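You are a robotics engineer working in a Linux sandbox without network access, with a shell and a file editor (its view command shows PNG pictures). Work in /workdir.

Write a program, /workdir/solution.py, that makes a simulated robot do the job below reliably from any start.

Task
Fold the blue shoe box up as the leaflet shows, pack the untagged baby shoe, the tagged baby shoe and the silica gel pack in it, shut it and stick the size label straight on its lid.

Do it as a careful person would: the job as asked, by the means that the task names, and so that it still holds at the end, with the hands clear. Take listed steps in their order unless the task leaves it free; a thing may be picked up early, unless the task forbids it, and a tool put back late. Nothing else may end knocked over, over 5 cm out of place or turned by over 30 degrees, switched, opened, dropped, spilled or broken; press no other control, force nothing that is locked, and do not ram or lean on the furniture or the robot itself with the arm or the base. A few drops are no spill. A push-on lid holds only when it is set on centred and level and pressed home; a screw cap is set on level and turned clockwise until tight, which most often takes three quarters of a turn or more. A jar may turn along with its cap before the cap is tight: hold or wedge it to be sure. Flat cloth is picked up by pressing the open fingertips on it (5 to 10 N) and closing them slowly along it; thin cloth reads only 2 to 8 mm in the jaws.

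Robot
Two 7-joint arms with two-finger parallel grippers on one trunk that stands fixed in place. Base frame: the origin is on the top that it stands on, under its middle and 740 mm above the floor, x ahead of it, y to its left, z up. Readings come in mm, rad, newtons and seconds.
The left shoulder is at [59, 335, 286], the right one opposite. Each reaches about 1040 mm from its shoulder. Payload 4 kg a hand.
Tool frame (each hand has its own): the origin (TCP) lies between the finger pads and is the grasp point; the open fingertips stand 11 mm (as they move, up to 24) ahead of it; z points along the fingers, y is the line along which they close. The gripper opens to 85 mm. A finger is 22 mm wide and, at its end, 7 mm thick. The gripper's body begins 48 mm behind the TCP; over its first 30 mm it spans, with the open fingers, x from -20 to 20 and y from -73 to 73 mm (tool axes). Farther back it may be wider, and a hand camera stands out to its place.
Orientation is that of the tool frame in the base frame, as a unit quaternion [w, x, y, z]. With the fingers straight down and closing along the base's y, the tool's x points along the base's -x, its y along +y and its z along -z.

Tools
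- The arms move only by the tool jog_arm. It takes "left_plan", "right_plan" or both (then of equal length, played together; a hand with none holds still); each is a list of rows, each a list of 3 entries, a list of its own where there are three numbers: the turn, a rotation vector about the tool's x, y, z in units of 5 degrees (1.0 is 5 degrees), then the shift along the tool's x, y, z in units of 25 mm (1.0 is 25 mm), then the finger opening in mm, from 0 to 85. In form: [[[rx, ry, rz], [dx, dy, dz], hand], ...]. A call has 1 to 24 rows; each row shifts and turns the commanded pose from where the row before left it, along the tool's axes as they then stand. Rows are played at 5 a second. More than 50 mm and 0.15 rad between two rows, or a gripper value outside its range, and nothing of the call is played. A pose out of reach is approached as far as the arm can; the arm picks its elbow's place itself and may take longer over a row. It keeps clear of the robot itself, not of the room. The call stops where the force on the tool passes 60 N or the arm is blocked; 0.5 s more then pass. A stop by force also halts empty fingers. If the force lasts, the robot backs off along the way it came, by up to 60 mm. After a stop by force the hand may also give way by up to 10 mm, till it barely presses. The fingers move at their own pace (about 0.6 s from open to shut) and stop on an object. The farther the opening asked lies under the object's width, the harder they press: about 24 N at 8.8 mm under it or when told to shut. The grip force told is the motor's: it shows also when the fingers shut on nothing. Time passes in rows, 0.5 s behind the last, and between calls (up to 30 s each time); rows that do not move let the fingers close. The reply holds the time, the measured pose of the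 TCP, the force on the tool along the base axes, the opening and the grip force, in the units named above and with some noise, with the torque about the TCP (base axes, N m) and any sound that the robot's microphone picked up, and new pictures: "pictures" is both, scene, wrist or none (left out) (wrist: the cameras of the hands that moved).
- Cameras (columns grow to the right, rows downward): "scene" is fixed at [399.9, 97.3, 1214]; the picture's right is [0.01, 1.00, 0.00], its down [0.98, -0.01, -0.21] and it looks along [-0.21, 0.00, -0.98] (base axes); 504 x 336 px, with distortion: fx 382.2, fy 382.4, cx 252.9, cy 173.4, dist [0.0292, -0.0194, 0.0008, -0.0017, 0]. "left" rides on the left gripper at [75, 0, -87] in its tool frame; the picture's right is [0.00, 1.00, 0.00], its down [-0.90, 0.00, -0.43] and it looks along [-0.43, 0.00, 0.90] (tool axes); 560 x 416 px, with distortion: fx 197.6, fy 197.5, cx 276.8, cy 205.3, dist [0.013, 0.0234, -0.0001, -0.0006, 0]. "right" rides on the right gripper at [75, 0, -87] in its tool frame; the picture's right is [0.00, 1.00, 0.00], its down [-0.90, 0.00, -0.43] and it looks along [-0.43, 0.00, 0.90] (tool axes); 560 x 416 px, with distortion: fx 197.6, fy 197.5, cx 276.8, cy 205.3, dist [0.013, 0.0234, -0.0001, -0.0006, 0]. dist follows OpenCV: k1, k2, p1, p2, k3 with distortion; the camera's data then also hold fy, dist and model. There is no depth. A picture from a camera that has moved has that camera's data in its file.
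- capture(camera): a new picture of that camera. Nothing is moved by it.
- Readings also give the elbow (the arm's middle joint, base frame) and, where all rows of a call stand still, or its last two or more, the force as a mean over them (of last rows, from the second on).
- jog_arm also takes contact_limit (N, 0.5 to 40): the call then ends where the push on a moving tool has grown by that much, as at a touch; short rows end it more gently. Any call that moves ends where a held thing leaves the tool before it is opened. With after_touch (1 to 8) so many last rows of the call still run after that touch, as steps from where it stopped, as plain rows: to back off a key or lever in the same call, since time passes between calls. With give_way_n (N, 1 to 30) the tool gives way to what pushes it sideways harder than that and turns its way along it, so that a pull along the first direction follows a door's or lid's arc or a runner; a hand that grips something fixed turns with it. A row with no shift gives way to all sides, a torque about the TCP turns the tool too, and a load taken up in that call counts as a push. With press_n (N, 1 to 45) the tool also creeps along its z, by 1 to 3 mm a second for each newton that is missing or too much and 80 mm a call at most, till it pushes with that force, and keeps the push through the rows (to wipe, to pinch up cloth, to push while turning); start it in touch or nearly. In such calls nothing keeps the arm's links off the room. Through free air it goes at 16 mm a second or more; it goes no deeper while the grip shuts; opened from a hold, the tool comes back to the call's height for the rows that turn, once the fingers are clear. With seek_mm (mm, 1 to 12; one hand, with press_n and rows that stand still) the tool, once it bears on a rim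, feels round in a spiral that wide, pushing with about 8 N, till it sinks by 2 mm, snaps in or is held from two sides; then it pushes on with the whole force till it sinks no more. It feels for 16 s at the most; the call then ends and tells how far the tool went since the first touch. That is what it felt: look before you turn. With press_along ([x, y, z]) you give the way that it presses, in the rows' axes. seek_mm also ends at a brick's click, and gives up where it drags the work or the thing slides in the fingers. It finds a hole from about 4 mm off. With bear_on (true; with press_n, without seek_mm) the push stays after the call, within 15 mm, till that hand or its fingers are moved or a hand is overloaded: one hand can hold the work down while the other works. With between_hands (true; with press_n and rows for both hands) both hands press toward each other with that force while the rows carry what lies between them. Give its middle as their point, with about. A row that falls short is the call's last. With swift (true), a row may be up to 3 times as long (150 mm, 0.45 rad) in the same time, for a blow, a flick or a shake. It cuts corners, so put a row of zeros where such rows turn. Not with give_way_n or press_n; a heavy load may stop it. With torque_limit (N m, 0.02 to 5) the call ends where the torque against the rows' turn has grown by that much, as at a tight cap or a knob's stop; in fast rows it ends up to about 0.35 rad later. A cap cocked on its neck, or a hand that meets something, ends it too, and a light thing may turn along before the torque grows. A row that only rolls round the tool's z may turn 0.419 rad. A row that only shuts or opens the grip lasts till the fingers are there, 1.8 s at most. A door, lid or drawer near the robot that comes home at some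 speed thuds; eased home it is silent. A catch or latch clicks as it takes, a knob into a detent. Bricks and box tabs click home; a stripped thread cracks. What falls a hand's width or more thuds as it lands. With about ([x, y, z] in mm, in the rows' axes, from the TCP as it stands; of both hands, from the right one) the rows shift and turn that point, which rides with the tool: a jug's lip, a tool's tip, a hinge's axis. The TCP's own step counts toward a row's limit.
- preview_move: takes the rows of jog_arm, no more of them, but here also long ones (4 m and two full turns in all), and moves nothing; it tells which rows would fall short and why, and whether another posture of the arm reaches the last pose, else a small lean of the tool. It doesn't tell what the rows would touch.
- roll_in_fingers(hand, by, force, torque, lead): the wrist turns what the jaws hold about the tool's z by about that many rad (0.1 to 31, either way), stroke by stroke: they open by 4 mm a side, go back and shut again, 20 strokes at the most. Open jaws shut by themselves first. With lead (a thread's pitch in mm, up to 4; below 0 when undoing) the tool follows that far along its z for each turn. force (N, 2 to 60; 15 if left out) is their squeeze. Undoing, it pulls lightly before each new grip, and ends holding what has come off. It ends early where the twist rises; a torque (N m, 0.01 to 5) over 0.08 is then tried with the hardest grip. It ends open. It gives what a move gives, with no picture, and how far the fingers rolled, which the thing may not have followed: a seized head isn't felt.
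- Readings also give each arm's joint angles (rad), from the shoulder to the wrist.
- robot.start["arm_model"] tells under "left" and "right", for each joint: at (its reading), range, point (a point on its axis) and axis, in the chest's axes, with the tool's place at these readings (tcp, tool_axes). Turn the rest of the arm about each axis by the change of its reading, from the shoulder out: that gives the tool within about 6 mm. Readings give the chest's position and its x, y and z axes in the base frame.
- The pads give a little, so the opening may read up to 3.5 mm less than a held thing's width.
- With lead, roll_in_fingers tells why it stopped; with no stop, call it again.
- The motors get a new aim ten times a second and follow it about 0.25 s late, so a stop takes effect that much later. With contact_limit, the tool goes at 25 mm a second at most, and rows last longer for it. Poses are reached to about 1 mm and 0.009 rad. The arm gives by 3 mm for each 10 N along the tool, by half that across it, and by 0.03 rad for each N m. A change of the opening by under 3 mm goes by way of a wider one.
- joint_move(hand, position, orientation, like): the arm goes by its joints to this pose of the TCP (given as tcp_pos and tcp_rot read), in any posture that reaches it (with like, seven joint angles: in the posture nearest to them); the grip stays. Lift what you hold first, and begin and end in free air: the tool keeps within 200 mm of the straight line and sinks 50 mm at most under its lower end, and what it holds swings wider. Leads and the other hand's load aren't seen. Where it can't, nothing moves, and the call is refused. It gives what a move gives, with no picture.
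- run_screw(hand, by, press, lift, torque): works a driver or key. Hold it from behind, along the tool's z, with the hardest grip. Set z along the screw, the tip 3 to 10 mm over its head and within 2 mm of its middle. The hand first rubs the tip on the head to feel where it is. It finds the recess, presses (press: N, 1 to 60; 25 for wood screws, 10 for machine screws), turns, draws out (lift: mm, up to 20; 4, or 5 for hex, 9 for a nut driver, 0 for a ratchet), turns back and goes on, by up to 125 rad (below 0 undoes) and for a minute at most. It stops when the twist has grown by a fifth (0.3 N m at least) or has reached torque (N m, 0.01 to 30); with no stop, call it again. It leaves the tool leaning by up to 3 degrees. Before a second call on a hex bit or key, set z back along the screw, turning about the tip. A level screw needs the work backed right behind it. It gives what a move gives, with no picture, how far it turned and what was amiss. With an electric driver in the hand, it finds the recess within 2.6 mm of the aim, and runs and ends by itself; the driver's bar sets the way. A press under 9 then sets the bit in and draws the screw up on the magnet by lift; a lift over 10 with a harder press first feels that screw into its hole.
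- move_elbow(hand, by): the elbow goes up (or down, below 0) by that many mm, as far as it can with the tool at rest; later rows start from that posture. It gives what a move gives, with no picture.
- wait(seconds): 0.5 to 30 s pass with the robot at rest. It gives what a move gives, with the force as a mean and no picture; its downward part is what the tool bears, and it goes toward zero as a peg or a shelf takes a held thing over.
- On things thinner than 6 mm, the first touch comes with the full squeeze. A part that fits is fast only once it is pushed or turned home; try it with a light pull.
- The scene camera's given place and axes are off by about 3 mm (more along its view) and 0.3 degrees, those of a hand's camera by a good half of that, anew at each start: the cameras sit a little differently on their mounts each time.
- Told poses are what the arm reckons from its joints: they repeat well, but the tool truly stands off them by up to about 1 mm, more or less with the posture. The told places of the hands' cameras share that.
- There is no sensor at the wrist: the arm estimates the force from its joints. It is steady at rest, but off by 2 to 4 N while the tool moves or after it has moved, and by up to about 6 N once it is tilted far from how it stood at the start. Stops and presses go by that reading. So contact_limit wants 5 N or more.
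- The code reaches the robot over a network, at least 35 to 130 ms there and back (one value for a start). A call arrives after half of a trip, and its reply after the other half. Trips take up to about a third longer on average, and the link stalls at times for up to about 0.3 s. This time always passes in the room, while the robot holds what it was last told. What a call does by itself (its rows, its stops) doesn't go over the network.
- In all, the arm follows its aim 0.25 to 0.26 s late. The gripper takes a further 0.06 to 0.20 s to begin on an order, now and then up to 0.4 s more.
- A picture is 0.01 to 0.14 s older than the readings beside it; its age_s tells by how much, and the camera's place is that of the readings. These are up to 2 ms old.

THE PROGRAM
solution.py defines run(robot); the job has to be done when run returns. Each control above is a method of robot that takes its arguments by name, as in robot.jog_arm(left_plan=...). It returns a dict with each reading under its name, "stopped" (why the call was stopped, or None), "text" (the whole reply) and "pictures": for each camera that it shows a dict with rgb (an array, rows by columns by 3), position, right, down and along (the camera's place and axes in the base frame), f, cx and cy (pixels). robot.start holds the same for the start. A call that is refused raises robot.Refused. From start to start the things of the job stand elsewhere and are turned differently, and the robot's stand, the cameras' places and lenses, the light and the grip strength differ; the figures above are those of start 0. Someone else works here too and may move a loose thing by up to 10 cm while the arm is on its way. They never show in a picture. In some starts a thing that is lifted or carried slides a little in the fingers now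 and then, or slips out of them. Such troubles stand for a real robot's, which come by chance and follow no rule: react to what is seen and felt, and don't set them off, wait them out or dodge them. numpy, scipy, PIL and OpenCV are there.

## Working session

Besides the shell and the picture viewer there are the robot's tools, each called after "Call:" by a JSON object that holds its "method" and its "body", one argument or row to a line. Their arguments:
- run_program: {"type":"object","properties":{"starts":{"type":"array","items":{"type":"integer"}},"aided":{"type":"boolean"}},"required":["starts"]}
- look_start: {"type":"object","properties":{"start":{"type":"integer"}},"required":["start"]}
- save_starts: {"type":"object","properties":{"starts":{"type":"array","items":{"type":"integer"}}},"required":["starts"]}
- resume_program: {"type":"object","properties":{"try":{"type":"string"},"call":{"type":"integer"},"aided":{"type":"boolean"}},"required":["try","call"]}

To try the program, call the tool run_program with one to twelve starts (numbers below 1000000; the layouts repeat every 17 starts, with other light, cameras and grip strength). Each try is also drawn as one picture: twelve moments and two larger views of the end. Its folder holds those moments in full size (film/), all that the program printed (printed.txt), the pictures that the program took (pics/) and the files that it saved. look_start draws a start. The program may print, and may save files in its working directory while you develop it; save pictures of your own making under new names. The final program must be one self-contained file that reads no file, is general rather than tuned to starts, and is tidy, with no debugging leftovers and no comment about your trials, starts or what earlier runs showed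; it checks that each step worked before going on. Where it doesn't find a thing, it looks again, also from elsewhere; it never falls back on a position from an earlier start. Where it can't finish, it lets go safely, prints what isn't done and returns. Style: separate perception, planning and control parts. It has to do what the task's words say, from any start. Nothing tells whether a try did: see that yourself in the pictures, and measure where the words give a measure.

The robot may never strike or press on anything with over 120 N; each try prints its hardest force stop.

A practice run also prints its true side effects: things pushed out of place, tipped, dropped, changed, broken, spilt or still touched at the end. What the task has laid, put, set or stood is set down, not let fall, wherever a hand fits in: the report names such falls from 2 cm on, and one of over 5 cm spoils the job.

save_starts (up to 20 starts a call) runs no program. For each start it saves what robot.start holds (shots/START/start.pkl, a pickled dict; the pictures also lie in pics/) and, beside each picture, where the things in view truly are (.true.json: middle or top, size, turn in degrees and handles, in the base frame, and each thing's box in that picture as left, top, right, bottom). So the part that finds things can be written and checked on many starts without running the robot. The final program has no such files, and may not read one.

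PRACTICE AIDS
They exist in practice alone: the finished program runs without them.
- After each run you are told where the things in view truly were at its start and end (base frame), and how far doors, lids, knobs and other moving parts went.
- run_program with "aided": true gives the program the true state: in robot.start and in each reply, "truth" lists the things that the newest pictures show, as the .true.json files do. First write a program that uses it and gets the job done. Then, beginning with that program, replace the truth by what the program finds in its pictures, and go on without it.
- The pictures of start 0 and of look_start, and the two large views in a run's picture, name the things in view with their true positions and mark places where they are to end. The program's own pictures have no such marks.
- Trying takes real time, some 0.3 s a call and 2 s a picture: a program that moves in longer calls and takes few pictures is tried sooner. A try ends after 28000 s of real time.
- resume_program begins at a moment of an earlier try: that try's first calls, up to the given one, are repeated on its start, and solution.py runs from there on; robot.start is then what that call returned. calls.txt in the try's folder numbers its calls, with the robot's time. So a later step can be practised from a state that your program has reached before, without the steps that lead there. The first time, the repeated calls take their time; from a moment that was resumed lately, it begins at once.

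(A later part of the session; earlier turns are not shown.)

```bash
cd /workdir; ls -la p/ src/; wc -l p/*; cat p/a_geometry.py
```

```text
p/:
total 88
drwxr-xr-x 2 agent agent  4096 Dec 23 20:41 .
drwxr-xr-x 9 agent agent  4096 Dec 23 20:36 ..
-rw-r--r-- 1 agent agent  9655 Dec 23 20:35 a_geometry.py
-rw-r--r-- 1 agent agent 13363 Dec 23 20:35 b1_views.py
-rw-r--r-- 1 agent agent  6215 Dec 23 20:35 b2_things.py
-rw-r--r-- 1 agent agent  6680 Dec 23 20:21 c1_room.py
-rw-r--r-- 1 agent agent 13953 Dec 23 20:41 c2_scripts.py
-rw-r--r-- 1 agent agent  6038 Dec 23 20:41 c3_places.py
-rw-r--r-- 1 agent agent  4943 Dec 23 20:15 d_arms.py
-rw-r--r-- 1 agent agent  1969 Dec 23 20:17 x_survey.py

src/:
total 124
drwxr-xr-x 2 agent agent 4096 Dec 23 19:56 .
drwxr-xr-x 9 agent agent 4096 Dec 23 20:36 ..
-rw-r--r-- 1 agent agent  120 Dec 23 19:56 m.py
-rw-r--r-- 1 agent agent 1931 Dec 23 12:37 x0.py
-rw-r--r-- 1 agent agent  948 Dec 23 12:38 x1.py
-rw-r--r-- 1 agent agent  896 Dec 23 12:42 x2.py
-rw-r--r-- 1 agent agent  822 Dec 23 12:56 x3.py
-rw-r--r-- 1 agent agent 2604 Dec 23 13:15 x4.py
-rw-r--r-- 1 agent agent  622 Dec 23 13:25 x5.py
-rw-r--r-- 1 agent agent 3370 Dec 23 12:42 xlib.py
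-rw-r--r-- 1 agent agent 4642 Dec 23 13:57 y1.py
-rw-r--r-- 1 agent agent 4452 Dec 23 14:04 y1b.py
-rw-r--r-- 1 agent agent  431 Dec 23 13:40 y2.py
-rw-r--r-- 1 agent agent  896 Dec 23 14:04 y3.py
-rw-r--r-- 1 agent agent 5306 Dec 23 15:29 y4.py
-rw-r--r-- 1 agent agent 5005 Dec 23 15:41 y5.py
-rw-r--r-- 1 agent agent 3305 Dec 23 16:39 y6.py
-rw-r--r-- 1 agent agent  954 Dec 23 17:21 y7.py
-rw-r--r-- 1 agent agent 6840 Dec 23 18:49 ylib.py
-rw-r--r-- 1 agent agent 1168 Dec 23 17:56 z1.py
-rw-r--r-- 1 agent agent 7240 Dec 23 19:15 z2.py
-rw-r--r-- 1 agent agent 7602 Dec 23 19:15 z3.py
-rw-r--r-- 1 agent agent 2049 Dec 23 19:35 z4.py
-rw-r--r-- 1 agent agent 2588 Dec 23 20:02 z5.py
  267 p/a_geometry.py
  252 p/b1_views.py
  120 p/b2_things.py
  138 p/c1_room.py
  248 p/c2_scripts.py
  119 p/c3_places.py
  107 p/d_arms.py
   37 p/x_survey.py
 1288 total
"""Fold the shoe box, pack two baby shoes and a silica gel pack in it, shut it and label it.

Parts: geometry and models, perception, planning, control, and the job itself.
Lengths are in mm, angles in degrees, forces in N.

The box's frame has its origin in the middle of the floor panel; u runs along the box, v toward the
lid. A side of the box is +1 or -1, the sign of u.
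"""
import copy
import itertools
import math
import re
from typing import NamedTuple

import cv2
import numpy as np
from scipy import ndimage
from scipy.spatial import ConvexHull
from scipy.spatial.transform import Rotation

# ======================================================================================
# Geometry and models
# ======================================================================================

HANDS = ('left', 'right')
SHOULDER = {'left': np.array([59., 335., 286.]), 'right': np.array([59., -335., 286.])}
UPPER_ARM, FOREARM, WRIST_TO_TCP = 420.8, 314.4, 309.5
FRONT, BACK = -90, 90                      # azimuths in the box's frame


class Trouble(Exception):
    """A step did not work."""


class Slipped(Trouble):
    """A carried thing has left the fingers."""


def vec(*values):
    return np.array(values, float)


def sin(angle):
    return math.sin(math.radians(angle))


def cos(angle):
    return math.cos(math.radians(angle))


def wrap(angle):
    return (angle + 180) % 360 - 180


def norm(vectors):
    return np.linalg.norm(vectors, axis=-1)


def other(hand):
    return 'left' if hand == 'right' else 'right'


def outward(side):
    """The azimuth that points away from the box on this side."""
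    return 90 - 90 * side


def spin(angle):
    return np.array([[cos(angle), -sin(angle), 0], [sin(angle), cos(angle), 0], [0, 0, 1]])


def lean(azimuth, angle):
    """The turn that tips the top of an upright thing toward the azimuth."""
    tip_over = np.array([[cos(angle), 0, sin(angle)], [0, 1, 0], [-sin(angle), 0, cos(angle)]])
    return spin(azimuth) @ tip_over @ spin(-azimuth)


def down(camera):
    """The tool's orientation with the fingers straight down and its camera toward this azimuth."""
    return spin(camera + 180) @ np.diag([-1., 1., -1.])


def fingertip(width):
    """How far the fingertips stand ahead of the TCP at this opening."""
    return 11.2 + 0.963 * (math.sqrt(56.7 ** 2 - (width / 2 - 5.5) ** 2) - 43)


class Way(NamedTuple):
    """A waypoint: pose of the TCP and opening, reached in at least `rows` rows of at most `step` mm."""
    p: np.ndarray
    R: np.ndarray
    width: float
    step: float = 45
    rows: int = 1

    def opened(self, width, rows=3):
        return Way(self.p, self.R, width, self.step, rows)

    def drawn_back(self, distance, step=45):
        return Way(self.p - self.R[:, 2] * distance, self.R, self.width, step)

    def shifted(self, shift, step=45):
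        return Way(self.p + np.asarray(shift, float), self.R, self.width, step)

    def paced(self, step):
        return self._replace(step=step)


def tcp_at(point, R, width, **pace):
    return Way(vec(*point), R, width, **pace)


def tips_at(point, R, width, finger=0, **pace):
    """Put the point between the fingertips, or on the pad of one finger (+1, -1: the tool's y)."""
    return Way(vec(*point) - R @ vec(0, finger * width / 2, fingertip(width)), R, width, **pace)


class Frame(NamedTuple):
    """Where a thing stands on the table."""
    x: float
    y: float
    yaw: float

    @property
    def origin(self):
        return vec(self.x, self.y, 0)

    def place(self, points):
        return np.asarray(points, float) @ spin(self.yaw).T + self.origin

    def local(self, points):
        return (np.asarray(points, float) - self.origin) @ spin(self.yaw)

    def way(self, way):
        return way._replace(p=self.place(way.p), R=spin(self.yaw) @ way.R)

    def toward(self, goal, share):
        return Frame(self.x + (goal.x - self.x) * share, self.y + (goal.y - self.y) * share,
                     self.yaw + wrap(goal.yaw - self.yaw) * share)

    def distance(self, goal):
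        """About how far the ends of the box move between the two."""
        return math.hypot(goal.x - self.x, goal.y - self.y) + 2.5 * abs(wrap(goal.yaw - self.yaw))


BASE = Frame(0, 0, 0)


def _box_panels():
    """name: (parent, a point on its crease, direction away from the crease, outline when flat)."""
    def band(near, far, half):
        return [(half, near), (half, far), (-half, far), (-half, near)]

    panels = {
        'floor': (None, None, None, band(-66.5, 66.5, 108)),
        'front': ('floor', (0, -66.5), FRONT, band(-66.5, -141.5, 105)),
        'back': ('floor', (0, 66.5), BACK, band(66.5, 142, 105)),
        'lid': ('back', (0, 142), BACK, band(142, 271, 97)),
        'flap': ('lid', (0, 271), BACK, band(271, 340.3, 93)),
    }
    ear = [(105, 69), (168, 69), (168, 123), (143, 137.5), (105, 139.5)]
    for side in (1, -1):
        for name, parent, crease, outline in (
                ('front ear', 'front', 105, [(u, -v) for u, v in ear]),
                ('back ear', 'back', 105, ear),
                ('wing', 'lid', 97, [(97, 143), (130, 156), (146, 173), (164, 199), (164, 242), (97, 266)]),
                ('outer', 'floor', 108, [(108, -68), (183, -68), (183, 68), (108, 68)]),
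                ('top', ('outer', side), 183, [(183, -65), (190, -65), (190, 65), (183, 65)]),
                ('inner', ('top', side), 190, [(190, -63.5), (264, -61), (264, 61), (190, 63.5)])):
            panels[name, side] = (parent, (crease * side, 0), outward(side), [(u * side, v) for u, v in outline])
    return panels


PANELS = _box_panels()
CARD = 3.


def panel_poses(folds):
    """Turn and shift of each panel from its flat place, for these crease angles."""
    poses = {'floor': (np.eye(3), np.zeros(3))}
    for name, (parent, crease, azimuth, _) in PANELS.items():
        if parent is not None:
            turn, crease = lean(azimuth, -folds.get(name, 0)), vec(*crease, CARD / 2)
            R, shift = poses[parent]
            poses[name] = (R @ turn, R @ (crease - turn @ crease) + shift)
    return poses


def panel_outlines(folds, level=CARD / 2):
    """The outline of each panel in the box's frame, at this level within the card."""
    return {name: np.array([(u, v, level) for u, v in PANELS[name][3]]) @ R.T + shift
            for name, (R, shift) in panel_poses(folds).items()}


def side_folded(side):
    return {(name, side): 90 for name in ('front ear', 'back ear', 'outer', 'top', 'inner')}


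WALLS_UP = {'front': 86, 'back': 85}
OPEN_BOX = {'front': 88, 'back': 85, **side_folded(1), **side_folded(-1)}
SHUT_BOX = {**OPEN_BOX, 'front': 89, 'back': 88, 'lid': 93, 'flap': 87, ('wing', 1): 89, ('wing', -1): 89}

UNTAGGED, TAGGED, GEL, LABEL = 'untagged shoe', 'tagged shoe', 'silica gel pack', 'size label'
SHOE_SIZE, GEL_SIZE, FEEDER_SIZE = (54, 135, 62), (40, 30, 25), (120, 118, 75)
LABEL_SIZE, LABEL_HEIGHT = (102, 92), 75
FEEDER_BEHIND = 37                          # the feeder's middle lies this far behind the label's


def hand_spheres(width):
    """Middles (tool frame) and radii of spheres that cover a hand and its wrist."""
    half, tip = width / 2, fingertip(width)
    spheres = [(0, 0, -72, 28), (0, 0, -112, 42), (0, 0, -155, 47), (0, 0, -205, 47), (0, 0, -255, 47),
               (0, 0, -WRIST_TO_TCP, 55), (82, 0, -97, 27), (-40, 0, -102, 24)]
    for s in (1, -1):
        spheres += [(0, s * (half + 3), tip - 10, 11), (0, s * (half + 5), tip - 28, 12),
                    (0, s * (half + 16), tip - 48, 17), (0, s * (44 + half / 4), -62, 20), (58, s * 22, -155, 29)]
    spheres = np.array(spheres, float)
    return spheres[:, :3], spheres[:, 3]


def hand_cloud(ways):
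    """The spheres of a hand at all these waypoints."""
    middles, radii = [], []
    for way in ways:
        middle, radius = hand_spheres(way.width)
        middles.append(middle @ way.R.T + way.p)
        radii.append(radius)
    return np.vstack(middles), np.concatenate(radii)


def arm_posture(hand, p, R):
    """Wrist distance from the shoulder, least bend of the wrist, and roll of the last joint.

    Works on stacks of poses. The roll is 0 where the camera faces the way the forearm points.
    """
    z = R[..., 2]
    wrist = p - WRIST_TO_TCP * z - SHOULDER[hand]
    distance = norm(wrist)
    along = wrist / distance[..., None]
    cone = np.arccos(np.clip((FOREARM ** 2 + distance ** 2 - UPPER_ARM ** 2) / (2 * FOREARM * distance), -1, 1))
    bend = np.degrees(np.arccos(np.clip((along * z).sum(-1), -1, 1)) - cone)
    up = vec(0, 0, 1) - along * along[..., 2:]
    forearm = along * np.cos(cone)[..., None] - up / norm(up)[..., None] * np.sin(cone)[..., None]
    roll = np.degrees(np.arctan2((forearm * R[..., 1]).sum(-1), (forearm * R[..., 0]).sum(-1)))
    return distance, bend, roll


def reach_margin(hand, p, R):
    """Roughly how many mm the poses lie inside what the arm reaches."""
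    distance, bend, _ = arm_posture(hand, p, R)
    return np.minimum(np.minimum(distance - 255, 712 - distance), 4 * (110 - bend))


def straight(start, goal):
    """Waypoints, one to a row, on the straight way between two."""
    turn = Rotation.from_matrix(start.R.T @ goal.R).as_rotvec()
    rows = max(goal.rows, math.ceil(norm(goal.p - start.p) / goal.step), math.ceil(norm(turn) / 0.14))
    return [Way(start.p + (goal.p - start.p) * share, start.R @ Rotation.from_rotvec(turn * share).as_matrix(),
                goal.width) for share in np.arange(1, rows + 1) / rows]


def in_rows(start, ways):
    rows = []
    for way in ways:
        rows += straight(rows[-1] if rows else start, way)
    return rows
```

```bash
cd /workdir; cat p/b1_views.py p/b2_things.py
```

```text
# ======================================================================================
# Perception: pictures and model fitting
# ======================================================================================

CARD_WARMTH = -0.35                         # log(red / blue) of the card where white reads 0
NEAR = 15                                   # nothing nearer to a camera than this is drawn


def brick(x, y, z):
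    """The corners of the block between these three pairs of limits."""
    return vec(*itertools.product(x, y, z))


def capsule(one, two, radius):
    ball = vec(*(corner for corner in itertools.product((-1, 0, 1), repeat=3) if any(corner)))
    ball *= radius / norm(ball)[:, None]
    return np.vstack([one + ball, two + ball])


def hand_shape(way):
    """Convex pieces that cover a gripper."""
    half, tip = way.width / 2, fingertip(way.width)
    pieces = [brick((-38, 38), (-38, 38), (-130, -72)), brick((-18, 18), (-30, 30), (-75, -54))]
    for s in (1, -1):
        pieces += [brick((-12.5, 12.5), (s * (half - 1), s * (half + 9)), (tip - 42, tip + 1)),
                   np.vstack([brick((-15, 15), (s * half, s * (half + 16)), (tip - 32, tip - 32)),
                              brick((-20, 20), (s * (half - 3), s * (half + 28)), (tip - 52, tip - 60)),
                              brick((-20, 20), (s * 4, s * 46), (-78, -78))])]
    return [piece @ way.R.T + way.p for piece in pieces]


class View:
    """An undistorted picture, its colour classes, and the pixels that the robot does not cover."""

    def __init__(self, camera, picture, cast, mounts, cover):
        self.camera, self.mounts = camera, mounts
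        self.position = vec(*picture['position'])
        self.axes = vec(picture['right'], picture['down'], picture['along'])
        self.focal, self.centre = vec(picture['f'], picture['fy']), vec(picture['cx'], picture['cy'])
        lens = np.array([[self.focal[0], 0, self.centre[0]], [0, self.focal[1], self.centre[1]], [0, 0, 1]])
        rgb = cv2.undistort(np.float32(picture['rgb']) + 4, lens, vec(*picture['dist']))
        self.size = rgb.shape[:2]
        self.open = ndimage.binary_erosion(rgb.min(2) > 3.9, iterations=2) & ~self.paint(cover)

        red, green, blue = np.log(np.maximum(cv2.GaussianBlur(rgb, (0, 0), 0.7), 4)).transpose(2, 0, 1)
        light, plain = (red + green + blue) / 3, green - (red + blue) / 2 < 0.12
        bluish = self.open & plain & (red - blue < -0.15) & (light > 4.7)
        if cast is None and bluish.sum() > 2000:
            counts, warmths = np.histogram((red - blue)[bluish], np.arange(-0.7, -0.14, 0.01))
            cast = warmths[ndimage.gaussian_filter1d(counts * 1., 1.5).argmax()] + 0.005 - CARD_WARMTH
        self.cast = cast
        warmth = red - blue - (cast or 0)
        wood = (warmth > 0.34) & (warmth < 0.74) & (light > 3.4) & plain
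        table = wood & self.open
        table_warmth, table_light = np.median([warmth[table], light[table]], 1) if table.sum() > 500 else (0.5, 4.6)
        light -= table_light
        self.colour = {                     # positive inside a class, negative outside
            'wood': np.float32(wood) - 0.5,
            'card': np.minimum((-0.17 - warmth) / 0.25, np.where(plain, 2 * (light + 0.8), -0.5)),
            'orange': (warmth - table_warmth - 0.22) / 0.3,
            'white': np.minimum(np.minimum(0.25 - warmth, warmth + 0.2) / 0.15, (light - 0.05) / 0.3),
            'grey': np.minimum(np.minimum(0.2 - warmth, warmth + 0.25) / 0.15, (0.05 - light) / 0.3),
            'dark': np.minimum((-0.4 - light) / 0.6, (0.65 - warmth) / 0.2)}

    def without(self, pieces):
        """The same view with these pieces covered too."""
        view = copy.copy(self)
        view.open = self.open & ~self.paint(pieces)
        return view

    def local(self, points, mount=None):
        """Points in the camera's frame; a mount is a small shift (mm) and turn (degrees) of the camera."""
        mount = self.mounts.get(self.camera, np.zeros(6)) if mount is None else mount
        points = (points - self.position) @ self.axes.T - mount[:3]
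        return points + np.cross(points, np.radians(mount[3:]))

    def pixels(self, local):
        return np.where(local[..., 2:] >= NEAR - 1, local[..., :2] / np.maximum(local[..., 2:], 1), 1e3) \
            * self.focal + self.centre

    def project(self, points, mount=None):
        return self.pixels(self.local(points, mount))

    def paint(self, pieces):
        """The pixels that these convex pieces cover."""
        image = np.zeros(self.size, np.uint8)
        ends = np.cumsum([len(piece) for piece in pieces])
        for local in np.split(self.local(np.vstack(pieces)), ends[:-1]) if pieces else ():
            if local[:, 2].min() < NEAR:
                ahead, behind = local[local[:, 2] > NEAR], local[local[:, 2] <= NEAR][:, None]
                cuts = ahead + (behind - ahead) * (NEAR - ahead[:, 2:]) / (behind - ahead)[..., 2:]
                local = np.vstack([ahead, cuts.reshape(-1, 3)])
            if len(local):
                cv2.fillConvexPoly(image, cv2.convexHull(np.int32(self.pixels(local) * 8)), 1, shift=3)
        return image > 0

    def sample(self, image, pixels):
        return ndimage.map_coordinates(np.float32(image), [pixels[..., 1], pixels[..., 0]], order=1)

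    def sees(self, pixels):
        return self.sample(self.open, pixels) > 0.99

    def agreement(self, pieces, colour):
        """The number of pixels of this colour that the pieces cover, less those of other colours."""
        return np.clip(self.colour[colour][self.paint(pieces) & self.open] * 4, -1, 1).sum()

    def share(self, points, colour):
        """Which share of these points has the colour, or None if they are hidden."""
        pixels = self.project(points)
        seen = self.sees(pixels)
        return (self.sample(self.colour[colour], pixels[seen]) > 0).mean() if seen.mean() > 0.6 else None

    def outline(self, pieces, colour, reach):
        """Probe the outline of the pieces for the colour's edge, up to `reach` pixels to either side.

        Each probe lies between two corners. Returns their numbers, the share of the way between them,
        the outline's normal, the pixel of the edge, and whether an edge was found.
        """
        probes, first = [np.zeros((0, 5))], 0
        for piece in pieces:
            local = self.local(piece)
            if local[:, 2].min() > NEAR:
                corners = self.pixels(local)
                hull = cv2.convexHull(np.float32(corners), returnPoints=False)[:, 0]
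                for a, b in zip(hull, np.roll(hull, -1)):
                    along = corners[b] - corners[a]
                    count = min(80, round(norm(along) / 3))
                    probes += [[first + a, first + b, (i + 0.5) / count, along[1] / norm(along),
                                -along[0] / norm(along)] for i in range(count)]
            first += len(piece)
        probes = np.vstack(probes)
        a, b, share, normal = probes[:, 0].astype(int), probes[:, 1].astype(int), probes[:, 2:3], probes[:, 3:]
        corners = np.vstack(pieces)
        middle = self.project(corners[a] * (1 - share) + corners[b] * share)
        keep = (self.sample(self.paint(pieces), middle + 2.5 * normal) < 0.01) \
            & self.sees(middle - 3 * normal) & self.sees(middle + 3 * normal)
        a, b, share, normal, middle = a[keep], b[keep], share[keep], normal[keep], middle[keep]

        steps = np.arange(-reach - 2, reach + 2.1, 0.5)
        profile = self.sample(np.clip(self.colour[colour], -1.5, 1.5), middle[:, None] + normal[:, None] * steps[:, None])
        inside, outside, offsets = profile[:, :-8], profile[:, 8:], steps[4:-4]
        drop = np.where((inside > 0) & (outside < 0), inside - outside, 0) / (1 + (offsets / reach) ** 2)
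        best = drop.argmax(1)
        window = best[:, None] + np.arange(9)
        slope = np.maximum(-np.diff(np.take_along_axis(profile, window, 1)), 1e-6) ** 2
        offset = (slope * (steps[window[:, 1:]] - 0.25)).sum(1) / slope.sum(1)
        return a, b, share, normal, middle + normal * offset[:, None], drop.max(1) > 0.2


class Model(NamedTuple):
    """How a thing looks: `parts(details)` lists (colour, convex pieces) in the thing's own frame."""
    parts: object
    details: dict = {}                      # name: (expected value, spread)

    def placed(self, frame, details=None):
        details = details or {name: value for name, (value, _) in self.details.items()}
        turn, origin = spin(frame.yaw).T, frame.origin
        return [(colour, [piece @ turn + origin for piece in pieces]) for colour, pieces in self.parts(details)]


class Fit(NamedTuple):
    frame: Frame
    details: dict
    quality: float                          # the share of the visible outline that lies on an edge
    support: int                            # the number of probes that do


def align(views, model, seeds, step):
    """The frame near one of the seeds at which the model covers most pixels of its colours."""
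    parts = model.placed(BASE)

    def score(frame):
        turn = spin(frame.yaw).T
        return sum(view.agreement([piece @ turn + frame.origin for piece in pieces], colour)
                   for colour, pieces in parts for view in views)

    radius = max(norm(piece[:, :2]).max() for piece in parts[0][1])
    best = sorted(((score(seed), seed) for seed in seeds), reverse=True)[:3]
    for size, kept in zip(step / 2 ** np.arange(3), (3, 2, 1)):
        moves = np.vstack([np.eye(3), -np.eye(3)]) * (size, size, math.degrees(1.5 * size / radius))
        best = sorted(best, reverse=True)[:kept]
        for i in range(len(best)):
            for _ in range(8):
                top = max((score(frame), frame) for frame in (Frame(*(best[i][1] + move)) for move in moves))
                if top[0] <= best[i][0]:
                    break
                best[i] = top
    return best[0][1]


def fit(views, model, frame, calibrate=(), slack=30):
    """Move the model until its outlines lie on the pictures' edges; also corrects the named cameras' mounts."""
    names, mounts = list(model.details), views[0].mounts
    unknowns = [*zip(frame, (slack, slack, slack / 2)), *model.details.values(),
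                *[(0, spread) for spread in (1.5, 1.5, 1.5, 0.17, 0.17, 0.17)] * len(calibrate),
                (0, 0.4)]                   # last: how far blur moves all edges outward, in pixels
    expected, spread = vec(*unknowns).T
    state = expected.copy()

    def unpack(state):
        details = dict(zip(names, state[3:]))
        return model.placed(Frame(*state[:3]), details), dict(zip(calibrate, state[3 + len(names):-1].reshape(-1, 6)))

    def misses(state, probes):
        parts, trial = unpack(state)
        corners = [np.vstack(pieces) for _, pieces in parts]
        return state[-1] + np.concatenate([
            ((view.project(corners[i][a] * (1 - share) + corners[i][b] * share, trial.get(view.camera)) - edge)
             * normal).sum(1) for view, i, (a, b, share, normal, edge, _) in probes])

    for reach, tolerance in ((8, 3), (5, 2), (3, 1.2), (3, 1.2)):
        probes = [(view, i, view.outline(pieces, colour, reach))
                  for i, (colour, pieces) in enumerate(unpack(state)[0]) for view in views]
        found = np.concatenate([probe[5] for _, _, probe in probes])
        miss = misses(state, probes)
        slopes = np.column_stack([misses(state + nudge, probes) - miss for nudge in np.eye(len(state)) * 0.01]) / 0.01
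        change = np.zeros(len(state))
        for _ in range(5):
            weight = found / (1 + ((miss + slopes @ change) / tolerance) ** 2) / 1.5 ** 2
            change = np.linalg.solve((slopes.T * weight) @ slopes + np.diag(spread ** -2.),
                                     (expected - state) / spread ** 2 - slopes.T @ (weight * miss))
        state += change
        mounts.update(unpack(state)[1])
    good = found & (np.abs(miss + slopes @ change) < 1.6)
    return Fit(Frame(state[0], state[1], wrap(state[2])), dict(zip(names, state[3:])),
               good.sum() / max(len(good), 1), good.sum())


CELL = 6
GRID_X, GRID_Y = np.arange(-300, 1000, CELL), np.arange(-1000, 1000, CELL)


def from_above(views, colour, height):
    """For each cell of a level plane: in how many views it is seen, and in how many it has the colour."""
    points = np.stack(np.broadcast_arrays(GRID_X[:, None], GRID_Y, float(height)), -1)
    seen, coloured = np.zeros((2, *points.shape[:2]))
    for view in views:
        pixels = view.project(points)
        visible = view.sees(pixels)
        seen += visible
        coloured += visible & (view.sample(view.colour[colour], pixels) > 0)
    return seen, coloured


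def patches(views, colour, height, areas, gap=1):
    """The middles of the colour's patches at this height whose area (mm2) lies between the two."""
    seen, coloured = from_above(views, colour, height)
    labels, count = ndimage.label(ndimage.binary_closing(coloured > 0.55 * seen, np.ones((gap, gap))))
    cells = [np.nonzero(labels == label) for label in np.nonzero(np.bincount(labels.ravel()) * CELL ** 2 > areas[0])[0][1:]]
    return [vec(GRID_X[i].mean(), GRID_Y[j].mean()) for i, j in sorted(cells, key=lambda cell: -len(cell[0]))
            if len(i) * CELL ** 2 < areas[1]]

# ======================================================================================
# Perception: the things of the job
# ======================================================================================

def box_model(folds, loose=None):
    """The box with these crease angles; `loose` tells how far some of them may be off."""
    def parts(details):
        angles = {**folds, **details}
        under, over = panel_outlines(angles, 0), panel_outlines(angles, CARD)
        return [('card', [np.vstack([under[name], over[name]]) for name in PANELS])]

    return Model(parts, {name: (folds.get(name, 0), spread) for name, spread in (loose or {}).items()})


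def mirrored(*points):
    return vec(*((s * x, y, z) for x, y, z in points for s in (1, -1)))


SHOE_UPPER = mirrored((4, 64.5, 14), (12.5, 62, 14), (19.5, 54.5, 14), (24.5, 42, 14), (25, 25, 14), (23, 0, 14), (20, -30, 18),
                      (16, -48, 22), (10, 57, 27), (18, 45, 29), (22, 15, 42), (22, 3, 42), (14, 15, 49), (18, -40, 38))
SHOE_OPENING = mirrored((8, -8, 51), (12.5, -14, 48), (13, -32, 47), (11, -44, 50), (4, -50.5, 52))
SHOE_TAG = vec(*itertools.product((-12, -6, 0, 6, 12), (12, 16, 34, 39), (52,)))


def thing_model(name, level=0):
    """A shoe, the gel pack or the label on its feeder, standing at this level."""
    if name == GEL:
        parts = [('white', [np.vstack([brick((-20, 20), (-12, 12), (6, 23)), brick((-17, 17), (-15, 15), (6, 23))])])]
    elif name == LABEL:
        parts = [('white', [brick((-51, 51), (-46, 46), (LABEL_HEIGHT,))]),
                 ('grey', [brick((-57, 57), (46, 95), (LABEL_HEIGHT,))])]
    else:
        parts = [('orange', [SHOE_UPPER]), ('dark', [SHOE_OPENING])]
    return Model(lambda _: [(colour, [piece + (0, 0, level) for piece in pieces]) for colour, pieces in parts])


def mean_share(views, points, colour):
    shares = [share for share in (view.share(points, colour) for view in views) if share is not None]
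    return np.mean(shares) if shares else 0


def locate(views, model, places, turns, step):
    """The model's best fit near these places (x, y)."""
    seeds = [Frame(x, y, yaw) for x, y in places for yaw in turns]
    return fit(views, model, align(views, model, seeds, step), slack=12)


def find_blank(views):
    model = box_model({})
    fits = [fit(views, model, align(views, model, [Frame(*(middle - spin(yaw)[:2, :2] @ (0, 55)), yaw)
                                                   for yaw in range(0, 360, 15)], 24))
            for middle in patches(views, 'card', CARD, (25000, 200000), 3)[:2]]
    return max((found for found in fits if found.quality > 0.45), key=lambda found: found.support, default=None)


def find_shoes(views, level=0):
    """The shoes in view, with the share of white where the tag would lie."""
    shoes = []
    for middle in patches(views, 'orange', level + 30, (700, 24000), 3)[:5]:
        places = [middle + shift for shift in itertools.product((-25, 0, 25), repeat=2)]
        for _ in range(2):
            model = thing_model(TAGGED, level)
            taken = [view.without([piece for shoe, _ in shoes for piece in model.placed(shoe.frame)[0][1]]) for view in views]
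            found = locate(taken, model, places, range(0, 360, 30), 10)
            if found.quality < 0.3 or found.support < 20:
                break
            shoes.append((found, mean_share(views, found.frame.place(SHOE_TAG + (0, 0, level)), 'white')))
    return sorted(shoes, key=lambda shoe: -shoe[0].quality)[:2]


def find_gel(views):
    ring = vec(*((36 * cos(angle), 32 * sin(angle), 0) for angle in range(0, 360, 15)))
    best = (0.35, None)
    for middle in patches(views, 'white', 20, (300, 4000), 2):
        if max(view.share(ring + vec(*middle, 0), 'wood') or 0 for view in views) > 0.5:
            found = locate(views, thing_model(GEL), [middle], range(0, 180, 30), 6)
            best = max(best, (found.quality * min(1, found.support / 25), found), key=lambda entry: entry[0])
    return best[1]


def find_label(views):
    best = (0.45, None)
    for middle in patches(views, 'white', LABEL_HEIGHT, (2500, 16000), 4):
        found = locate(views, thing_model(LABEL), [middle], range(0, 360, 15), 12)
        feeder = mean_share(views, found.frame.place(vec(*itertools.product(range(-45, 46, 15), (58, 70, 82), (LABEL_HEIGHT,)))), 'grey')
        best = max(best, (found.quality * feeder * min(1, found.support / 40), found), key=lambda entry: entry[0])
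    return best[1]


class TableMap:
    """Where the table top is, and what stands on it besides the known things."""
    LAYERS = ((0, 40), (40, 90), (90, 150), (150, 210), (210, 285))

    def __init__(self, views, known):
        views = [view.without(known) for view in views]
        seen, wood = from_above(views, 'wood', 0)
        bare = ndimage.binary_opening(wood > 0.5 * seen, np.ones((5, 5)))
        labels, _ = ndimage.label(ndimage.binary_dilation(bare, iterations=8))
        sizes = np.bincount(labels[bare], minlength=1)
        i, j = np.nonzero(bare & (sizes[np.minimum(labels, len(sizes) - 1)] > 0.2 * sizes.max()))
        if len(i) < 100:
            raise Trouble('the table was not seen')
        self.edges = ConvexHull(np.column_stack([GRID_X[i], GRID_Y[j]])).equations
        cells = np.stack(np.broadcast_arrays(GRID_X[:, None], GRID_Y), -1)
        solid = (seen > 0) & (self.inside(cells) > 15)
        self.gaps = []
        for low, _ in self.LAYERS:
            solid = ndimage.binary_opening(solid & (from_above(views, 'wood', low)[1] == 0), np.ones((7, 7)))
            self.gaps.append(ndimage.distance_transform_edt(~solid) * CELL if solid.any() else np.full(solid.shape, 1e3))

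    def inside(self, points):
        """How far the points lie inside the table's edge."""
        return -(points[..., :2] @ self.edges[:, :2].T + self.edges[:, 2]).max(-1)

    def to_clutter(self, points):
        i, j = (np.clip(np.round((points[:, axis] - grid[0]) / CELL), 0, len(grid) - 1).astype(int)
                for axis, grid in enumerate((GRID_X, GRID_Y)))
        return np.min([np.hypot(gap[i, j], np.maximum(0, points[:, 2] - high))
                       for gap, (_, high) in zip(self.gaps, self.LAYERS)], 0)
```

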